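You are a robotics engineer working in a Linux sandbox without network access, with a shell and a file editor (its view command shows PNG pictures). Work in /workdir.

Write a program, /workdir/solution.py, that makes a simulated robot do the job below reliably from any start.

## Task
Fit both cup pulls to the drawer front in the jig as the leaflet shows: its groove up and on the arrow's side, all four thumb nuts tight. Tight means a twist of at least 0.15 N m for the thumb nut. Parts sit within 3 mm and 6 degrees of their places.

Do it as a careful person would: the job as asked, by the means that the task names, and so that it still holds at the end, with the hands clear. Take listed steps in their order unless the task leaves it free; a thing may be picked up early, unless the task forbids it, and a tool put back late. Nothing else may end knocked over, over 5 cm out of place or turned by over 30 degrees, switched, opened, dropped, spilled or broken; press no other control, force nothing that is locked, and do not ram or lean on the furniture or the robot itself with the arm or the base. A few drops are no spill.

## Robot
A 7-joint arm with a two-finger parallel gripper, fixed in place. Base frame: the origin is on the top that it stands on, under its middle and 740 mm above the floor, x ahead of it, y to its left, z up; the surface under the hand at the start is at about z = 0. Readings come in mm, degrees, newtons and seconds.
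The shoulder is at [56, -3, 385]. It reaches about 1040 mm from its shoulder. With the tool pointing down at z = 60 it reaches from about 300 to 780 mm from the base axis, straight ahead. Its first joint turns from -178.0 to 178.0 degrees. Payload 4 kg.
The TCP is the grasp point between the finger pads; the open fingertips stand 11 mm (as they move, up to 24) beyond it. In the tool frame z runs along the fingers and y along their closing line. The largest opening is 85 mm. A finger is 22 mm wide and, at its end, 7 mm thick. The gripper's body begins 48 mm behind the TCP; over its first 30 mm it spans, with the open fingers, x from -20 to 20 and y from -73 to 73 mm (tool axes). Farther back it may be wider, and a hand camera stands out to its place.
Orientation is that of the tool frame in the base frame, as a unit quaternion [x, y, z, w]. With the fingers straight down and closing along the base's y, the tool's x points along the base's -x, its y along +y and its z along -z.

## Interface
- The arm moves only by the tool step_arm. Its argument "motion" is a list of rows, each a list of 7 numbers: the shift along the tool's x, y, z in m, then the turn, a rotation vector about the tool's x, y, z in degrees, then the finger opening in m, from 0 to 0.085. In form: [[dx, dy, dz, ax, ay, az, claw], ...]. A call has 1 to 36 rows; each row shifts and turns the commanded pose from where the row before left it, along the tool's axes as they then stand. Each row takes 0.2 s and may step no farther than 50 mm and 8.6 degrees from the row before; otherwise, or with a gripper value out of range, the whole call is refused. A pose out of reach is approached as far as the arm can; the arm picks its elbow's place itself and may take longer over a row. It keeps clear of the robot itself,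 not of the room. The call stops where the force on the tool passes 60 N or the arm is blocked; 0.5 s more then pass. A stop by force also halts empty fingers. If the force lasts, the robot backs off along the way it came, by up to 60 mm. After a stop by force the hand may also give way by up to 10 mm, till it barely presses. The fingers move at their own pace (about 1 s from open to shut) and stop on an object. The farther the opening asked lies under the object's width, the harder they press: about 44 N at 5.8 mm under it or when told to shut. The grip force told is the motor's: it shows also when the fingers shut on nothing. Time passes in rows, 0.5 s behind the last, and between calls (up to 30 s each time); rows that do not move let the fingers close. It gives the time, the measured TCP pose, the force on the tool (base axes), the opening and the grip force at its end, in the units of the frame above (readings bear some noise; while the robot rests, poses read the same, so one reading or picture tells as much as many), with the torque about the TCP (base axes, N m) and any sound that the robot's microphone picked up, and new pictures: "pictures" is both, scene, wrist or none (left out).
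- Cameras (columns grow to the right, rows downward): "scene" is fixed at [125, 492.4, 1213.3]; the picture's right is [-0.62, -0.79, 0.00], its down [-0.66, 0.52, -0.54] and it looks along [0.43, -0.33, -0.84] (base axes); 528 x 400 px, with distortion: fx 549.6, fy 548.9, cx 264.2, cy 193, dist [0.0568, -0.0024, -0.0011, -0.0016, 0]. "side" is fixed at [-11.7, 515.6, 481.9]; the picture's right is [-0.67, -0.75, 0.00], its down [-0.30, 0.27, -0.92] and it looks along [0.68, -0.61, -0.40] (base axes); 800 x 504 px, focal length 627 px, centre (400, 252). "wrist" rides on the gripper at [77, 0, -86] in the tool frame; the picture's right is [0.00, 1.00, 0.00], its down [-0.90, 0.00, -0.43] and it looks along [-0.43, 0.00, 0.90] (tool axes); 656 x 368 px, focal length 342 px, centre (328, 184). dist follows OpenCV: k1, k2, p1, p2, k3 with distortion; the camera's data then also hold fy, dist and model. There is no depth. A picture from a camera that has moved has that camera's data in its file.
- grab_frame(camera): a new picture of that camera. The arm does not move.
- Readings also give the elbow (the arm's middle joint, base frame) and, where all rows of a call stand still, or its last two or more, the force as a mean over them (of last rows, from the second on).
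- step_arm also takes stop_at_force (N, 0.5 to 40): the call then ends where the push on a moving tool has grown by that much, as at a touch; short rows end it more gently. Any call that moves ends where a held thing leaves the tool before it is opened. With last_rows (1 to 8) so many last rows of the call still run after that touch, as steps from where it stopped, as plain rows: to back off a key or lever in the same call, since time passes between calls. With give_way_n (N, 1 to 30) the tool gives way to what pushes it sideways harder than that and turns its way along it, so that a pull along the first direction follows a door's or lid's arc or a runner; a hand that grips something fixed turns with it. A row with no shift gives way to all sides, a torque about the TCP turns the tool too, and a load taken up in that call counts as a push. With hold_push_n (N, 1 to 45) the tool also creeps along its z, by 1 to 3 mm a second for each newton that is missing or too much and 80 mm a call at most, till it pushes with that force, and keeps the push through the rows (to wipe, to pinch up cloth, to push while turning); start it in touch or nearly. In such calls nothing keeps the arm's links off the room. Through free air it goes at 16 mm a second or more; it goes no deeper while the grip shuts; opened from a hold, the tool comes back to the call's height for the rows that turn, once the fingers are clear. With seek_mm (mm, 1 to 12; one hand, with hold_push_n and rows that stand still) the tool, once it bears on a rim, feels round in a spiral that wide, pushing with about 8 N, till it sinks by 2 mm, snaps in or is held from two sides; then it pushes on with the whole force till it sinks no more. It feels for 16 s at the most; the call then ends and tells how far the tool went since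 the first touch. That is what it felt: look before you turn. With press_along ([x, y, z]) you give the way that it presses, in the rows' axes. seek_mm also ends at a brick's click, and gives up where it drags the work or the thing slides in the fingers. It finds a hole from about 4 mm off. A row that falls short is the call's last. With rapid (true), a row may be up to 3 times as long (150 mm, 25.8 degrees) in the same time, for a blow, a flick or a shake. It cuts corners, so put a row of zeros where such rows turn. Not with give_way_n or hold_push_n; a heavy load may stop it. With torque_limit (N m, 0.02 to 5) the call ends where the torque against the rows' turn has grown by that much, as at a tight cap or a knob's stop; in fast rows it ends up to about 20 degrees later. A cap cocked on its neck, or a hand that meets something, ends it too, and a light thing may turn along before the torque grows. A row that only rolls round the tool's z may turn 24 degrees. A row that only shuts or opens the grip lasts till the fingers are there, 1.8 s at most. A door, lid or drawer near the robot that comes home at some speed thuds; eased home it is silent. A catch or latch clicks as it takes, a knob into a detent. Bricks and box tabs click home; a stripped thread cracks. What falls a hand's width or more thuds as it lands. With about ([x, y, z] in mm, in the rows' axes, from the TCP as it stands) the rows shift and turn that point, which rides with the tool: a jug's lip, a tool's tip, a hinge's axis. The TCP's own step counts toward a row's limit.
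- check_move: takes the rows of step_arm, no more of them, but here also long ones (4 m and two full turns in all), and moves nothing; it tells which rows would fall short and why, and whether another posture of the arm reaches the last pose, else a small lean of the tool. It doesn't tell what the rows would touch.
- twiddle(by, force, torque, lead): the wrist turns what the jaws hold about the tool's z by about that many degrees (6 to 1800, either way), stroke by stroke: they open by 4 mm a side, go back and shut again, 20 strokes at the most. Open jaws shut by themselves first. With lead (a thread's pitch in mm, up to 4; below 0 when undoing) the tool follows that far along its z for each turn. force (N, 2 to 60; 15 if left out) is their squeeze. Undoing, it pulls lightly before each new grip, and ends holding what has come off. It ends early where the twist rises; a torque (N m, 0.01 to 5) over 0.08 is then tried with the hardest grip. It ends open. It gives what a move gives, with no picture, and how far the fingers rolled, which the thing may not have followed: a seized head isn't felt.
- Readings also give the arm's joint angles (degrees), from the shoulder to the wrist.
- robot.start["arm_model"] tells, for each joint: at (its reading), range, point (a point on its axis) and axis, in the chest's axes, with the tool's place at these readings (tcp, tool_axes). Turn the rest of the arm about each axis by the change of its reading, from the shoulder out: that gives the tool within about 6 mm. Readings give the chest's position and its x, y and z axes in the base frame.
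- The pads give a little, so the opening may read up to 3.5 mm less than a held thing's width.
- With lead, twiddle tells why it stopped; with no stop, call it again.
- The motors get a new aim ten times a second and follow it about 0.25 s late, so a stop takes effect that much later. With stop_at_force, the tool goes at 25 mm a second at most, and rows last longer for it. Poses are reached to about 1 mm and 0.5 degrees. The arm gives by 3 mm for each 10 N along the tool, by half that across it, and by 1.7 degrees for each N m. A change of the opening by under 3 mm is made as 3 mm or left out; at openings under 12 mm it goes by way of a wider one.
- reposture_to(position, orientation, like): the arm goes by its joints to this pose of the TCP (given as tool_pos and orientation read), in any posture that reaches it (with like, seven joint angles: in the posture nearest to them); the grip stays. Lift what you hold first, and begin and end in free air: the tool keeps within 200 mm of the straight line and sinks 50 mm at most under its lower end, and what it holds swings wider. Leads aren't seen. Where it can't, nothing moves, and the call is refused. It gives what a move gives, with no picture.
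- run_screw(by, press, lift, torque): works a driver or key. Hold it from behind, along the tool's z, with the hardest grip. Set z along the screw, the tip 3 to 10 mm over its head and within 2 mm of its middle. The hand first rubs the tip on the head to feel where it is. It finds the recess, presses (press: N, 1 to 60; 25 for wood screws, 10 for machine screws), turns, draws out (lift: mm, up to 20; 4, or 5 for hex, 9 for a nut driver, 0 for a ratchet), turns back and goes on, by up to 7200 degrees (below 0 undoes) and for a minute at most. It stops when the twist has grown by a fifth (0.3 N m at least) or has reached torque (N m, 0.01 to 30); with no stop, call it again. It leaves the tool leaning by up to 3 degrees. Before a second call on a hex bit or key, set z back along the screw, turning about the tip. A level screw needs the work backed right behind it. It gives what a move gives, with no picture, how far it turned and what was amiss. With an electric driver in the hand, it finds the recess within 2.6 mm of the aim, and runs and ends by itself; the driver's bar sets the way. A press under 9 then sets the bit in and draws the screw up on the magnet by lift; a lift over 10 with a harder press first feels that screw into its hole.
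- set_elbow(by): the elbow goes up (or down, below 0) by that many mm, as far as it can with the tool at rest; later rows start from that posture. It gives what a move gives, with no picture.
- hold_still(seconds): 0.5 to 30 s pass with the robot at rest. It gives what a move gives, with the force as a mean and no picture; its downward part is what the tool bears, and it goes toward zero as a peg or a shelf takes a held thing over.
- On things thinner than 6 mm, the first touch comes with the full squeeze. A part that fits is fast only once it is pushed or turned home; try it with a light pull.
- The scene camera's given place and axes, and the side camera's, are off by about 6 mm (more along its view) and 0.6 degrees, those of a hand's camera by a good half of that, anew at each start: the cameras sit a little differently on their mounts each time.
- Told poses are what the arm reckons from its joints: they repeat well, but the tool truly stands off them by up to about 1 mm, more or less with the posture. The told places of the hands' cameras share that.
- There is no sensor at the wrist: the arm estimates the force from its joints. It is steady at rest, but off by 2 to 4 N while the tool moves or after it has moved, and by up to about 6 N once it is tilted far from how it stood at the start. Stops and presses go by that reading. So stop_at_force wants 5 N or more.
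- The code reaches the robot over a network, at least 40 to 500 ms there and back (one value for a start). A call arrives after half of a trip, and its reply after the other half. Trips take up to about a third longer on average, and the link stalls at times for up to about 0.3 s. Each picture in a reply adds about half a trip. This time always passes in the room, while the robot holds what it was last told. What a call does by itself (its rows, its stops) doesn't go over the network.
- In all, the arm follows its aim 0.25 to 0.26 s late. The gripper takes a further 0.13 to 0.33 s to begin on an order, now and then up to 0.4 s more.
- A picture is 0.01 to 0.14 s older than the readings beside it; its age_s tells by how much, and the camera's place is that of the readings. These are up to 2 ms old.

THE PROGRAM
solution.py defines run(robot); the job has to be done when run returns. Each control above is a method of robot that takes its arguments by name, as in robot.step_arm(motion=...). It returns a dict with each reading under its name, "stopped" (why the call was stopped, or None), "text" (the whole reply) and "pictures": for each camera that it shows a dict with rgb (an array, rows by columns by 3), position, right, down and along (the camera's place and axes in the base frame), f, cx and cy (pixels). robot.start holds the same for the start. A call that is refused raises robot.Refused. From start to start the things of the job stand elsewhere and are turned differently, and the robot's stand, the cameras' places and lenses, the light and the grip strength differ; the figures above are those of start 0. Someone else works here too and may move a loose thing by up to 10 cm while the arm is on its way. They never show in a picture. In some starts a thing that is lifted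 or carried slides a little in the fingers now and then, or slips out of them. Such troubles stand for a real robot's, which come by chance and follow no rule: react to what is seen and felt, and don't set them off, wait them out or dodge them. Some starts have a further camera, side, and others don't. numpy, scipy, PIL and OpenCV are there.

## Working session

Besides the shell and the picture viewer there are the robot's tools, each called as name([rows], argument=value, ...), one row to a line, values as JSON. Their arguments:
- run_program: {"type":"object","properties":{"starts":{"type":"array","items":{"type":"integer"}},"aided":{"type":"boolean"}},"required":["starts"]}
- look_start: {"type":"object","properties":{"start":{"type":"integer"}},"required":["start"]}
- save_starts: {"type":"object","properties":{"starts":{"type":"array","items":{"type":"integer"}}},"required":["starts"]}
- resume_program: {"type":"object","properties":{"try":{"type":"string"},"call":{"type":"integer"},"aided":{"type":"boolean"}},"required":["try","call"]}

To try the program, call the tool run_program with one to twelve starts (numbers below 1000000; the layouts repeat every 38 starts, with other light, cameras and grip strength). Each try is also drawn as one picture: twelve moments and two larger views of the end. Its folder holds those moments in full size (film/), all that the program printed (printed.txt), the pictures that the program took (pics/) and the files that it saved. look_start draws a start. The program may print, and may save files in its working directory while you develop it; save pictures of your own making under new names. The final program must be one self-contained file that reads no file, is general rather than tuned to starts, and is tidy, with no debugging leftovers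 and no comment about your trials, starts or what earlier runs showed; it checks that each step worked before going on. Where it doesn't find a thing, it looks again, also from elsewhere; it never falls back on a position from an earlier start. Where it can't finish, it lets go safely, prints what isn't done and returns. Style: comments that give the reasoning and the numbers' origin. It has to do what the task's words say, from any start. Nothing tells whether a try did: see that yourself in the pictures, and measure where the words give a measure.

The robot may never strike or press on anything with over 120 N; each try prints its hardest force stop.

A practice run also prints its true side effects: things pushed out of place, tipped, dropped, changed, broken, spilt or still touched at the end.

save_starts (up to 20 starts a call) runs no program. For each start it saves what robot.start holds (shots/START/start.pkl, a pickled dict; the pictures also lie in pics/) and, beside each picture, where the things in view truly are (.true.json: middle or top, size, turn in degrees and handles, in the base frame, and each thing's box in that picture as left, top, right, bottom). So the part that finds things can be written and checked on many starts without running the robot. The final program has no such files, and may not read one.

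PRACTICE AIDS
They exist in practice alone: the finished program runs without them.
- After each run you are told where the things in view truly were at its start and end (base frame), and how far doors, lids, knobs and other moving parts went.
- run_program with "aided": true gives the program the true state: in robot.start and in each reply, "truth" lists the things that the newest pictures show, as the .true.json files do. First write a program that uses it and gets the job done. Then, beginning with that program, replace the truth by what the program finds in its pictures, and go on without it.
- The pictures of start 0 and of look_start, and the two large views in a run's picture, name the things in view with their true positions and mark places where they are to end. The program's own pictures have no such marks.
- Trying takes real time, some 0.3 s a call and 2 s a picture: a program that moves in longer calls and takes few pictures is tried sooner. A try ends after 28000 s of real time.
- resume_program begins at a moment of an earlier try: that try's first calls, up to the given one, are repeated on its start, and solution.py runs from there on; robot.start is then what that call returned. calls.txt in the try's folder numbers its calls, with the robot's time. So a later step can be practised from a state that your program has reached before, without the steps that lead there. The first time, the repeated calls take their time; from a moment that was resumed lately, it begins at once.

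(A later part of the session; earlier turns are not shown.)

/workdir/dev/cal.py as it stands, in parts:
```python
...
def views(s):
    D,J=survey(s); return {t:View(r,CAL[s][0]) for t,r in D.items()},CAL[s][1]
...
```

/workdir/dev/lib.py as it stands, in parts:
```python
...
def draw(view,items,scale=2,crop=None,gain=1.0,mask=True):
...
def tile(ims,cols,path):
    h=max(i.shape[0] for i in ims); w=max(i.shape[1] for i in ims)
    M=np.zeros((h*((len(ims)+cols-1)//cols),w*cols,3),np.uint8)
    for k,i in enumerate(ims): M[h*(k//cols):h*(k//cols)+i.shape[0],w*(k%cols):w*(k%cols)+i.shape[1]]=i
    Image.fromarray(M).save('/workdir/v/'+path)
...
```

View /workdir/v/a.png

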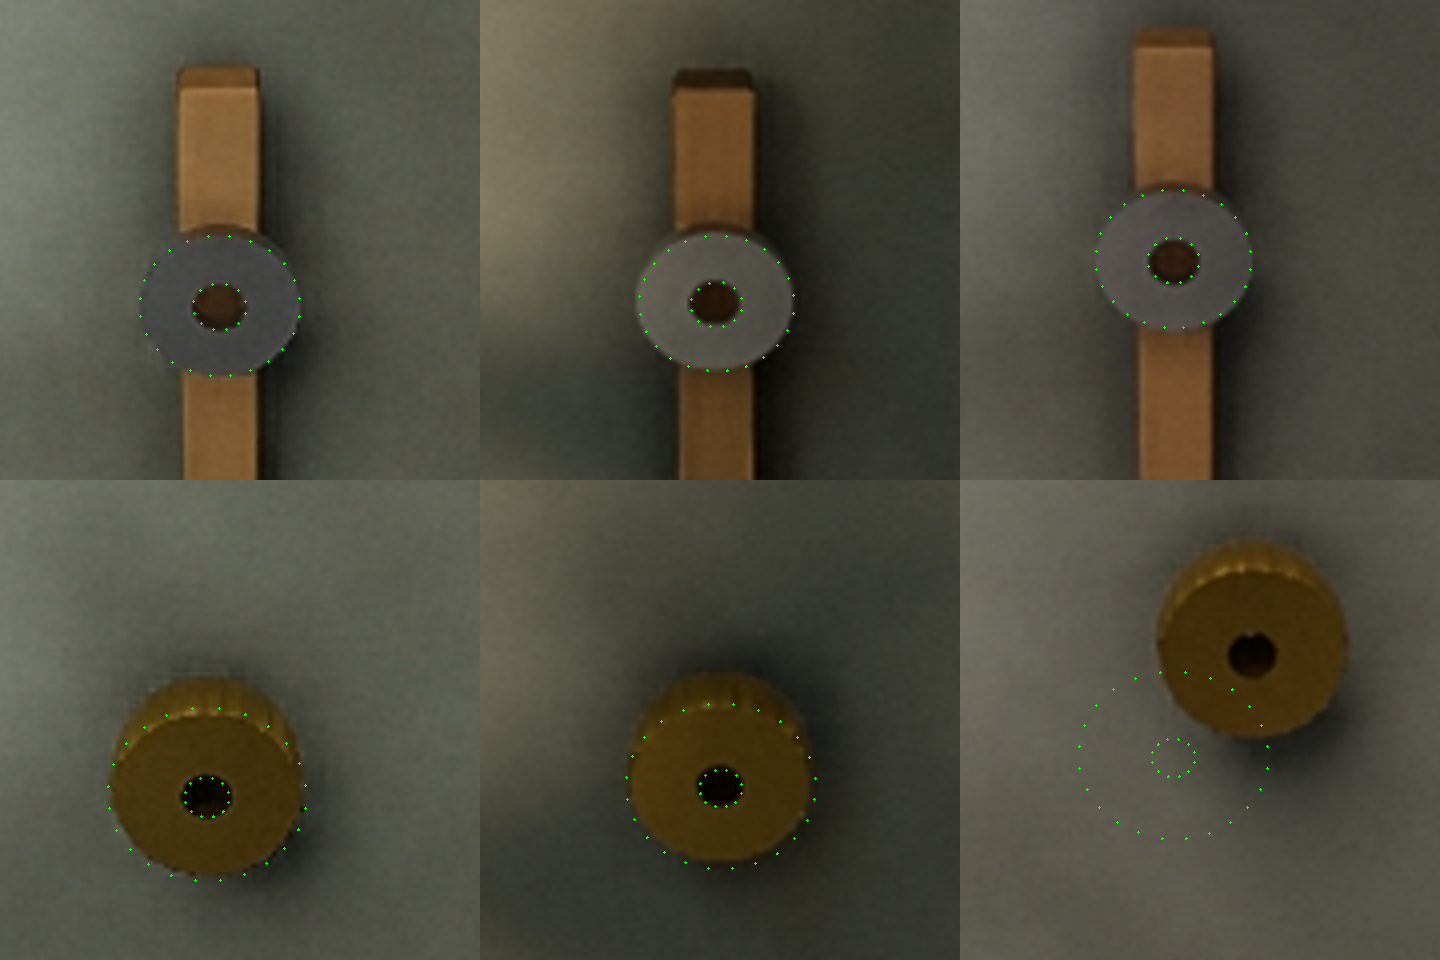

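```bash
cd /workdir; ls; ls dev; cat dev/p1_geom.py dev/p2_vision.py
```

```text
dev
pics
runs
shots
solution.py
start0
v
base.py
cal.pkl
cal.py
data.py
e1.py
e2.py
e3.py
lib.py
mont.py
ortho.py
p1_geom.py
p2_vision.py
t1.py
t2.py
t3.py
import math

import cv2
import numpy as np
from scipy.spatial.transform import Rotation


# ------------------------------------------------------------------ poses (mm, degrees)

def frame(at=(0, 0, 0), turn=(0, 0, 0)):
    """A 4 x 4 pose from a position and a rotation vector."""
    pose = np.eye(4)
    pose[:3, :3] = Rotation.from_rotvec(np.asarray(turn, float), degrees=True).as_matrix()
    pose[:3, 3] = at
    return pose


def shift(x=0.0, y=0.0, z=0.0):
    return frame((x, y, z))


def turn(x=0.0, y=0.0, z=0.0):
    return frame(turn=(x, y, z))


def inverse(pose):
    out = np.eye(4)
    out[:3, :3] = pose[:3, :3].T
    out[:3, 3] = -pose[:3, :3].T @ pose[:3, 3]
    return out


def carry(pose, points):
    return np.asarray(points, float) @ pose[:3, :3].T + pose[:3, 3]


def rotvec(pose):
    return Rotation.from_matrix(pose[:3, :3]).as_rotvec(degrees=True)


def yaw_of(pose):
    return math.degrees(math.atan2(pose[1, 0], pose[0, 0]))


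def tilt_of(pose):
    """How far the pose's z stands off the vertical."""
    return math.degrees(math.acos(np.clip(pose[2, 2], -1, 1)))


def wrap(angle, period=360.0):
    return (angle + period / 2) % period - period / 2


def flat(x, y, z, yaw=0.0):
    return frame((x, y, z), (0, 0, yaw))


def hand(x, y, z, yaw=0.0, lean=0.0):
    """A tool pose with the fingers down.  At yaw 0 they close along y and the camera is on
    the far side, which is the middle of the last joint's range.  A lean points them outward."""
    return flat(x, y, z, yaw) @ turn(y=-lean) @ turn(x=180)


def tip_length(opening):
    """How far the fingertips stand beyond the TCP: they swing on links of 57 mm, from 11 mm
    when open to 24 mm when nearly shut."""
    return math.sqrt(57.0 ** 2 - (opening / 2 - 5.5) ** 2) - 32.8


# ------------------------------------------------------------------ the hand camera

# The camera's nominal mount (robot data); its axes are the picture's right, down and along.
NOMINAL_MOUNT = shift(77, 0, -86) @ turn(y=-25.5) @ turn(z=90)

# Colour weights that are high on a thing and low beside it; ANY takes an edge of any colours.
LIGHT = (0.7, 0.3, 0.0)
DARK = (-0.7, -0.3, 0.0)
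WARM = (1.0, 0.0, -1.0)
GREY = (-0.7, 0.0, 1.2)
COPPER = (1.0, -1.5, 0.0)
BRASS = (0.8, 0.7, -1.7)
ANY = (0.0, 0.0, 0.0)


def tool_pose(reply):
    """The tool's pose; a picture's axes are told more finely than the quaternion."""
    pose = np.eye(4)
    picture = (reply.get("pictures") or {}).get("wrist")
    if picture:
        axes = np.array([picture["right"], picture["down"], picture["along"]], float).T
        pose[:3, :3] = Rotation.from_matrix(axes @ NOMINAL_MOUNT[:3, :3].T).as_matrix()
    else:
        pose[:3, :3] = Rotation.from_quat(reply["orientation"]).as_matrix()
    pose[:3, 3] = reply["tool_pos"]
    return pose


def box(x, y, z):
    return np.array([(a, b, c) for a in x for b in y for c in z], float)


def finger_boxes(opening):
    """Pad, finger and knuckle of either side as boxes in the tool frame."""
    tip, half = tip_length(opening), opening / 2
    for side in (-1, 1):
        yield box((-11, 11), (side * half, side * (half + 8)), (tip - 38, tip))
        yield box((-8, 8), (side * (half + 6), side * (half + 15)), (tip - 45, tip - 12))
        yield box((-19, 19), (side * (half - 1), side * (half + 45)), (tip - 62, tip - 43))


class View:
    """A picture of the hand camera with the pose that it was taken from."""

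    def __init__(self, reply, mount=NOMINAL_MOUNT, balance=(1, 1, 1), margin=4):
        picture = reply["pictures"]["wrist"]
        self.rgb = picture["rgb"][..., :3].astype(np.float32) * np.float32(balance)
        self.smooth = cv2.GaussianBlur(self.rgb, (0, 0), 0.7)
        self.linear = cv2.GaussianBlur((self.rgb / 255) ** 2.2, (0, 0), 0.7)
        self.focal = picture["f"]
        self.centre = np.array([picture["cx"], picture["cy"]]) - 0.5
        self.tool = tool_pose(reply)
        self.opening = reply["grip_width"]
        self.mount = mount
        self.camera = self.tool @ mount
        self.free = np.ones(self.rgb.shape[:2], np.uint8)
        for corners in finger_boxes(self.opening):
            self.hide(carry(self.tool, corners), margin)

    def pixels(self, in_camera):
        return in_camera[..., :2] / np.maximum(in_camera[..., 2:], 1.0) * self.focal + self.centre

    def project(self, points):
        return self.pixels(carry(inverse(self.camera), points))

    def on_plane(self, pixel, z):
        """Where the ray through a pixel meets the level plane at height z."""
        ray = self.camera[:3, :3] @ np.append((np.asarray(pixel) - self.centre) / self.focal, 1)
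        return self.camera[:3, 3] + ray * (z - self.camera[2, 3]) / ray[2]

    def outline(self, points):
        return cv2.convexHull(np.round(np.clip(self.project(points), -4e3, 4e3)).astype(np.int32))

    def hide(self, points, margin=3):
        """Takes what lies behind this convex body out of use."""
        hull = self.outline(points)
        cv2.fillConvexPoly(self.free, hull, 0)
        cv2.polylines(self.free, [hull], True, 0, 2 * margin)

    def usable(self, pixels, border=2):
        rows, columns = self.free.shape
        u, v = np.round(pixels[..., 0]).astype(int), np.round(pixels[..., 1]).astype(int)
        inside = (u >= border) & (u < columns - border) & (v >= border) & (v < rows - border)
        return inside & (self.free[np.clip(v, 0, rows - 1), np.clip(u, 0, columns - 1)] > 0)

    def sample(self, pixels, image=None):
        grid = np.ascontiguousarray(pixels, np.float32).reshape(-1, pixels.shape[-2], 2)
        values = cv2.remap(self.smooth if image is None else image, grid, None,
                           cv2.INTER_LINEAR, borderMode=cv2.BORDER_REPLICATE)
        return values.reshape(pixels.shape[:-1] + values.shape[2:])

    def plan(self, middle, half, z, scale):
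        """The level plane at height z as seen from above (columns along x, rows along y):
        colours, where they are valid, and the place of the first pixel."""
        half = np.broadcast_to(half, 2)
        xs, ys = (m + np.arange(-h, h, 1 / scale) for m, h in zip(middle, half))
        points = np.stack([*np.meshgrid(xs, ys), np.full((len(ys), len(xs)), z)], -1)
        pixels = self.project(points)
        return self.sample(pixels), self.usable(pixels), np.array([xs[0], ys[0]])


# ------------------------------------------------------------------ fitting edge models
# An edge model is an array with a row for each sample: point, direction and colour weights.
# Seen from the camera, the thing lies to the left of the direction.

def line(a, b, tone, step=2.0, trim=1.0):
    a, b = np.asarray(a, float), np.asarray(b, float)
    length = np.linalg.norm(b - a)
    along = np.linspace(trim, length - trim, max(2, round(length / step)))[:, None]
    direction = (b - a) / length
    return np.hstack([a + along * direction, np.tile([*direction, *tone], (len(along), 1))])


def polygon(corners, z, tone, step=2.0, skip=()):
    """The sides of a level face whose corners run counterclockwise."""
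    count = len(corners)
    return np.vstack([line((*corners[i], z), (*corners[(i + 1) % count], z), tone, step)
                      for i in range(count) if i not in skip])


def circle(x, y, z, radius, tone, count=24, start=0.0, span=360.0):
    angle = np.radians(start + (np.arange(count) + 0.5) * span / count)
    cos, sin, one = np.cos(angle), np.sin(angle), np.ones(count)
    return np.column_stack([x + radius * cos, y + radius * sin, z * one, -sin, cos, 0 * one,
                            np.outer(one, tone)])


def moved(pose, edges):
    return np.hstack([carry(pose, edges[:, :3]), edges[:, 3:6] @ pose[:3, :3].T, edges[:, 6:]])


def find_edges(view, to_camera, edges, reach):
    """Looks across each model edge, up to reach pixels far, for the picture's edge.  Gives
    the samples in sight, the pixels found, their normals and the contrast there."""
    seen = moved(to_camera, edges)
    at = view.pixels(seen[:, :3])
    along = view.pixels(seen[:, :3] + 0.1 * seen[:, 3:6]) - at
    along /= np.linalg.norm(along, axis=1, keepdims=True) + 1e-9
    inward = np.column_stack([along[:, 1], -along[:, 0]])
    keep = (seen[:, 2] > 20) & view.usable(at + 2 * inward) & view.usable(at - 2 * inward)
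    edges, at, along, inward = edges[keep], at[keep], along[keep], inward[keep]
    if not len(edges):
        return edges, at, inward, np.zeros(0)
    steps = np.arange(-reach - 2.5, reach + 2.51, 0.5)
    across = at[:, None] + steps[None, :, None] * inward[:, None]
    profile = sum(view.sample(across + k * along[:, None]) for k in (-1, 0, 1)) / 3
    rise = profile[:, 4:] - profile[:, :-4]
    tone = edges[:, 6:]
    slope = np.where(tone.any(1)[:, None], np.einsum("nsc,nc->ns", rise, tone),
                     np.linalg.norm(rise, axis=2) / 1.7)
    # Contrast is taken against the brightness nearby, so that it holds in the hand's shadow.
    slope /= profile.mean((1, 2))[:, None] + 15
    steps = steps[2:-2]
    peak = (slope[:, 3:-3] >= slope[:, 2:-4]) & (slope[:, 3:-3] >= slope[:, 4:-2])
    contrast = np.where(peak, np.clip(slope[:, 3:-3], 0, None), 0)
    best = np.argmax(contrast * np.exp(-0.5 * (steps[3:-3] / reach) ** 2), 1)
    rows = np.arange(len(edges))
    # The lens blurs light, not picture values: the edge's middle is found in linear light.
    light = sum(view.sample(across + k * along[:, None], view.linear) for k in (-1, 0, 1))
    window = (light[:, 4:] - light[:, :-4])[rows[:, None], best[:, None] + np.arange(7)]
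    window = np.einsum("nsc,nc->ns", window, window[:, 3])
    top = np.argmax(window[:, 1:-1], 1) + 1
    before, middle, after = (window[rows, top + k] for k in (-1, 0, 1))
    fine = np.clip((after - before) / np.maximum(2 * middle - before - after, 1e-12), -1, 1)
    offset = steps[best + top] + 0.25 * fine
    return edges, at + offset[:, None] * inward, inward, contrast[rows, best]


def fit(groups, spread, reaches=(6, 4, 2.5, 1.5), faint=0.05):
    """Robust least squares of edge models on pictures.  A group is a view, a model (an array,
    or a function of the camera's place in the model's frame) and a function that gives the
    model's pose in the camera's frame from the unknowns.  These start at zero and are
    expected within spread.  Gives the unknowns and, for each group, how many samples are in
    sight and how many of them lie within a pixel of an edge."""
    spread = np.asarray(spread, float)
    unknown = np.zeros(len(spread))
    for reach in reaches:
        found = []
        for view, model, place in groups:
            pose = place(unknown)
            edges = model(inverse(pose)[:3, 3]) if callable(model) else model
            found.append(find_edges(view, pose, edges, reach))

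        def misses(values):
            return [((view.pixels(carry(place(values), edges[:, :3])) - at) * normal).sum(1)
                    for (view, _, place), (edges, at, normal, _) in zip(groups, found)]

        trust = np.clip(np.concatenate([f[3] for f in found]) / faint - 0.5, 0, 2) / 2
        miss = np.concatenate(misses(unknown))
        slopes = np.column_stack([(np.concatenate(misses(unknown + 1e-3 * step)) - miss) / 1e-3
                                  for step in np.diag(spread)])
        change = np.zeros(len(spread))
        for width in (reach, reach / 2, reach / 3, reach / 3, reach / 3):
            weight = trust / (1 + ((miss + slopes @ change) / width) ** 2) ** 2
            weighted = slopes.T * weight
            change = -np.linalg.solve(weighted @ slopes + np.eye(len(spread)),
                                      weighted @ miss + unknown / spread)
        unknown = unknown + change * spread
    support = [(len(miss), int(np.sum((np.abs(miss) < 1.0) & (f[3] > faint))))
               for miss, f in zip(misses(unknown), found)]
    return unknown, support


def fit_pose(views, model, guess, spread, reaches=(6, 4, 2.5, 1.5)):
    """Fits a thing's pose; spread is the room along and about the thing's own axes.  Gives
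    the pose, the share of the samples in sight that agree, and how many do."""
    spread = np.maximum(spread, 1e-4)

    def placer(view):
        first = inverse(view.camera) @ guess
        return lambda values: first @ frame(values[:3], values[3:])

    values, support = fit([(view, model, placer(view)) for view in views], spread, reaches)
    in_sight, agree = np.sum(support, 0)
    return guess @ frame(values[:3], values[3:]), agree / max(in_sight, 1), agree
```

```bash
cd /workdir; cat dev/base.py dev/e3.py dev/data.py dev/lib.py dev/cal.py dev/t1.py
```

```text
import math, pickle, time
import numpy as np
from scipy.spatial.transform import Rotation as Rot

def rz(d): return Rot.from_euler('z', d, degrees=True).as_matrix()
def ry(d): return Rot.from_euler('y', d, degrees=True).as_matrix()
def rx(d): return Rot.from_euler('x', d, degrees=True).as_matrix()
DOWN = np.diag([-1., 1., -1.])
def ori(yaw=0, lean=0):
    """lean>0: fingers point towards +x of base"""
    return ry(-lean) @ rz(yaw) @ DOWN

class Arm:
    def __init__(s, robot):
        s.r = robot; s.claw = 85.; s.log = []
        s.take(robot.start)
    def take(s, rep, tag=''):
        s.rep = rep
        s.p = np.array(rep['tool_pos'], float); s.R = Rot.from_quat(rep['orientation']).as_matrix()
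        s.log.append((tag, rep))
        return rep
    def rows(s, p0, R0, p, R, claw, mm=45, deg=8):
        rv = Rot.from_matrix(R0.T @ R).as_rotvec(degrees=True)
        n = max(1, math.ceil(np.linalg.norm(p - p0) / mm), math.ceil(np.linalg.norm(rv) / deg))
        out = []; Rc = R0; dR = Rot.from_rotvec(rv / n, degrees=True).as_matrix()
        for i in range(n):
            out.append([*(Rc.T @ (p - p0) / n / 1000), *(rv / n), claw / 1000]); Rc = Rc @ dR
        return [[float(x) for x in r] for r in out]
    def go(s, p, R=None, claw=None, mm=45, deg=8, tag='', still=0, **kw):
        p = np.array(p, float); R = s.R if R is None else R
        if claw is not None: s.claw = claw
        rows = s.rows(s.p, s.R, p, R, s.claw, mm, deg) + [[0]*6 + [s.claw/1000]] * still
        while rows:
            k = dict(kw)
            if len(rows) > 36: k.pop('pictures', None)
            rep = s.take(s.r.step_arm(motion=rows[:36], **k), tag); rows = rows[36:]
            if rep['stopped']: break
        print(tag, 't', rep['time'], 'p', s.p, 'err', np.round(s.p - p, 1), np.round(Rot.from_matrix(s.R @ R.T).as_rotvec(degrees=True), 2), 'F', rep['contact_force'], 'T', rep['torque'], 'w', rep['grip_width'], rep['gripper_force'], 'q', rep['joint angles'], rep['stopped'] or '')
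        return rep
    def save(s):
        pickle.dump(s.log, open('log.pkl', 'wb'))
def run(robot):
    a = Arm(robot)
    W = dict(pictures='wrist', still=2)
    fr = [t for t in robot.start['truth'] if t['name'] == 'drawer front'][0]['centre']
    jx, jy = fr[0], fr[1] + 103
    a.go([a.p[0], a.p[1], 380])
    q = Rot.from_matrix(ori(180, 25)).as_quat()
    a.take(robot.reposture_to(position=[600, 0, 380], orientation=[float(x) for x in q], like=[0, 20, 0, 100, 0, 35, 0]))
    a.go([600, 0, 360], ori(180, 25), tag='over', **W)
    a.go([jx - 10, jy, 200], ori(180), tag='c0', **W)
    a.go([jx, jy, 150], ori(90), tag='c1', **W)
    a.go([jx, jy, 150], ori(180), tag='c2', **W)
    a.go([jx, jy, 150], ori(270), tag='c3', **W)
    a.go([jx, jy, 150], ori(180))
    a.go([jx - 75, jy, 125], ori(180, 35), tag='near', **W)
    a.go([jx + 75, jy, 125], ori(180, 35), tag='far', **W)
    a.go([jx + 240, jy + 10, 190], ori(180, 35), tag='pulls', **W)
    a.go([jx + 250, jy + 65, 115], ori(180, 35), tag='pullL', **W)
    a.go([jx + 250, jy - 50, 115], ori(180, 35), tag='pullR', **W)
    a.go([jx - 10, jy - 80, 220], ori(180, 15), tag='front', **W)
    a.go([jx - 270, jy + 20, 190], ori(180, 15), tag='small', **W)
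    a.go([jx - 235, jy - 15, 70], ori(180), tag='washer', **W)
    a.go([jx - 235, jy + 55, 70], ori(180), tag='nut', **W)
    a.go([jx - 200, jy + 100, 70], ori(180), claw=30, tag='w30', **W)
    a.save()
import pickle, numpy as np
from scipy.spatial.transform import Rotation as Rot
S=[0,1,3,4,6,8,11,14,19,31,38,69]
def survey(s):
    L=pickle.load(open(f'/workdir/runs/007_start{s}/log.pkl','rb'))
    D={t:r for t,r in L if t and r.get('pictures')}
    fr=[t for t in L[0][1]['truth'] if t['name']=='drawer front'][0]['centre']
    return D,np.array([fr[0],fr[1]+103,0.])
import glob,sys
_src=''.join(open(f).read() for f in sorted(glob.glob('/workdir/dev/p[0-9]*_*.py')))
exec(compile(_src,'parts','exec'))
from PIL import Image
def draw(view,items,scale=2,crop=None,gain=1.0,mask=True):
    im=np.clip(view.rgb*gain,0,255).astype(np.uint8)
    if mask: im=np.where(view.free[...,None]>0,im,im//2+np.uint8([0,0,50]))
    im=cv2.resize(np.ascontiguousarray(im),None,fx=scale,fy=scale,interpolation=cv2.INTER_CUBIC)
    for pose,model,*c in items:
        e=model((inverse(pose)@view.camera)[:3,3]) if callable(model) else model
        for u,v in (view.project(carry(pose,e[:,:3]))+.5)*scale-.5:
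            if abs(u)<9999 and abs(v)<9999: cv2.circle(im,(int(round(u*8)),int(round(v*8))),8,c[0] if c else (0,255,0),-1,shift=3)
    if crop: im=im[int(crop[1]*scale):int(crop[3]*scale),int(crop[0]*scale):int(crop[2]*scale)]
    return im
def tile(ims,cols,path):
    h=max(i.shape[0] for i in ims); w=max(i.shape[1] for i in ims)
    M=np.zeros((h*((len(ims)+cols-1)//cols),w*cols,3),np.uint8)
    for k,i in enumerate(ims): M[h*(k//cols):h*(k//cols)+i.shape[0],w*(k%cols):w*(k%cols)+i.shape[1]]=i
    Image.fromarray(M).save('/workdir/v/'+path)
np.set_printoptions(precision=2,suppress=True,linewidth=160)
from lib import *
from data import *
from t1 import jig_model
import os,pickle
def calib(s):
    D,J=survey(s); tags=['over','c0','c1','c2','c3','near','far']
    V=[View(D[t],margin=8) for t in tags]; M=jig_model()
    def pl(v): return lambda x: inverse(v.tool@frame(x[:3])@NOMINAL_MOUNT@frame(turn=x[3:6]))@flat(*J)@frame(x[6:9],x[9:12])
    x,sup=fit([(v,M,pl(v)) for v in V],[3,3,5,.5,.5,.5,2,2,2,.03,.03,.5],(14,10,7,5,3,2,1.5))
    return frame(x[:3])@NOMINAL_MOUNT@frame(turn=x[3:6]), flat(*J)@frame(x[6:9],x[9:12])
if not os.path.exists('cal.pkl'): pickle.dump({s:calib(s) for s in S},open('cal.pkl','wb'))
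CAL=pickle.load(open('cal.pkl','rb'))
def views(s):
    D,J=survey(s); return {t:View(r,CAL[s][0]) for t,r in D.items()},CAL[s][1]
def measure(name,obs,reach=3):
    """obs: (view,pose,edges); solves in-plane inward offset and z"""
    A=[];b=[]
    for v,pose,e in obs:
        T=inverse(v.camera)@pose
        e,at,n,c=find_edges(v,T,e,reach); k=c>.06; e,at,n=e[k],at[k],n[k]
        if not len(e): continue
        f=lambda d:((v.pixels(carry(T,e[:,:3]+d))-at)*n).sum(1)
        inw=np.column_stack([-e[:,4],e[:,3],0*e[:,0]])
        A.append(np.column_stack([f(inw)-f(0),f(np.array([0,0,1]))-f(0)])); b.append(-f(0))
    A=np.vstack(A);b=np.concatenate(b);w=np.ones(len(b))
    for i in range(10):
        x=np.linalg.solve((A.T*w)@A+np.diag([0,1e-2]),(A.T*w)@b); w=1/(1+((A@x-b)/.5)**2)
    w1=np.ones(len(b))
    for i in range(10):
        x1=(A[:,0]*w1)@b/((A[:,0]*w1)@A[:,0]); w1=1/(1+((A[:,0]*x1-b)/.5)**2)
    print(name,'inward %.2f dz %.2f'%tuple(x),'| z fixed: %.2f'%x1,'n',len(b),'mad %.2f'%np.median(np.abs(A@x-b)))
from lib import *
from data import *
def jig_model(xi=13,xo=137,w=18,hw=28,z=54):
    E=[]
    for s in (1,-1):
        for back,d in ((xi,1),(xo,-1)):
            x0,x1=sorted((s*back,s*(back+d*w)))
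            open_hi = s*d>0
            E.append(polygon([(x0,-hw),(x1,-hw),(x1,hw),(x0,hw)],z,LIGHT,skip=(1,) if open_hi else (3,)))
            if open_hi: E+= [line((x1,-hw,z),(x1,-21.5,z),LIGHT),line((x1,21.5,z),(x1,hw,z),LIGHT)]
            else: E+= [line((x0,hw,z),(x0,21.5,z),LIGHT),line((x0,-21.5,z),(x0,-hw,z),LIGHT)]
    return np.vstack(E)
if __name__=='__main__':
  A=[]
  for s in S:
    D,J=survey(s)
    for t in D:
        r=D[t];R=Rot.from_quat(r['orientation']).as_matrix(); A.append(R.T@r['pictures']['wrist']['along'])
  print(np.degrees(np.arctan2(-np.mean(A,0)[0],np.mean(A,0)[2])),np.mean(A,0)[1]*57)
  M=jig_model()
  for s in S:
    D,J=survey(s)
    for mode in 'ab':
        V=[View(D[t],margin=12) for t in ['over','c0','c1','c2','c3','near','far']]
        if mode=='b':
            for v,t in zip(V,['over','c0','c1','c2','c3','near','far']):
                v.tool[:3,3]=D[t]['pictures']['wrist']['position']-v.tool[:3,:3]@np.array([76.7,0,-86.1])
        def pl(v): return lambda x: inverse(v.tool@frame(x[:3])@NOMINAL_MOUNT@frame(turn=x[3:6]))@flat(*J)@frame(x[6:9],x[9:12])
        x,sup=fit([(v,M,pl(v)) for v in V],[3,3,3,.5,.5,.5,2,2,2,.1,.1,.5],(14,10,7,5,3,2,1.5))
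        print(s,mode,x,[round(b/max(a,1),2) for a,b in sup])
```

```bash
cd /workdir/dev; cat > v1.py <<'E'
from cal import *
V,J=views(0)
tile([draw(V[t],[],1,mask=False) for t in ['over','c0','near','pulls','pullL','pullR','front','small','washer']],3,'a.png')
V,J=views(31)
tile([draw(V[t],[],1,mask=False) for t in ['over','c0','near','pulls','pullL','pullR','front','small','nut']],3,'b.png')
E
python v1.py; ls ../start0/pics
```

```text
000_scene.json
000_scene.png
000_side.json
000_side.png
000_wrist.json
000_wrist.png
```

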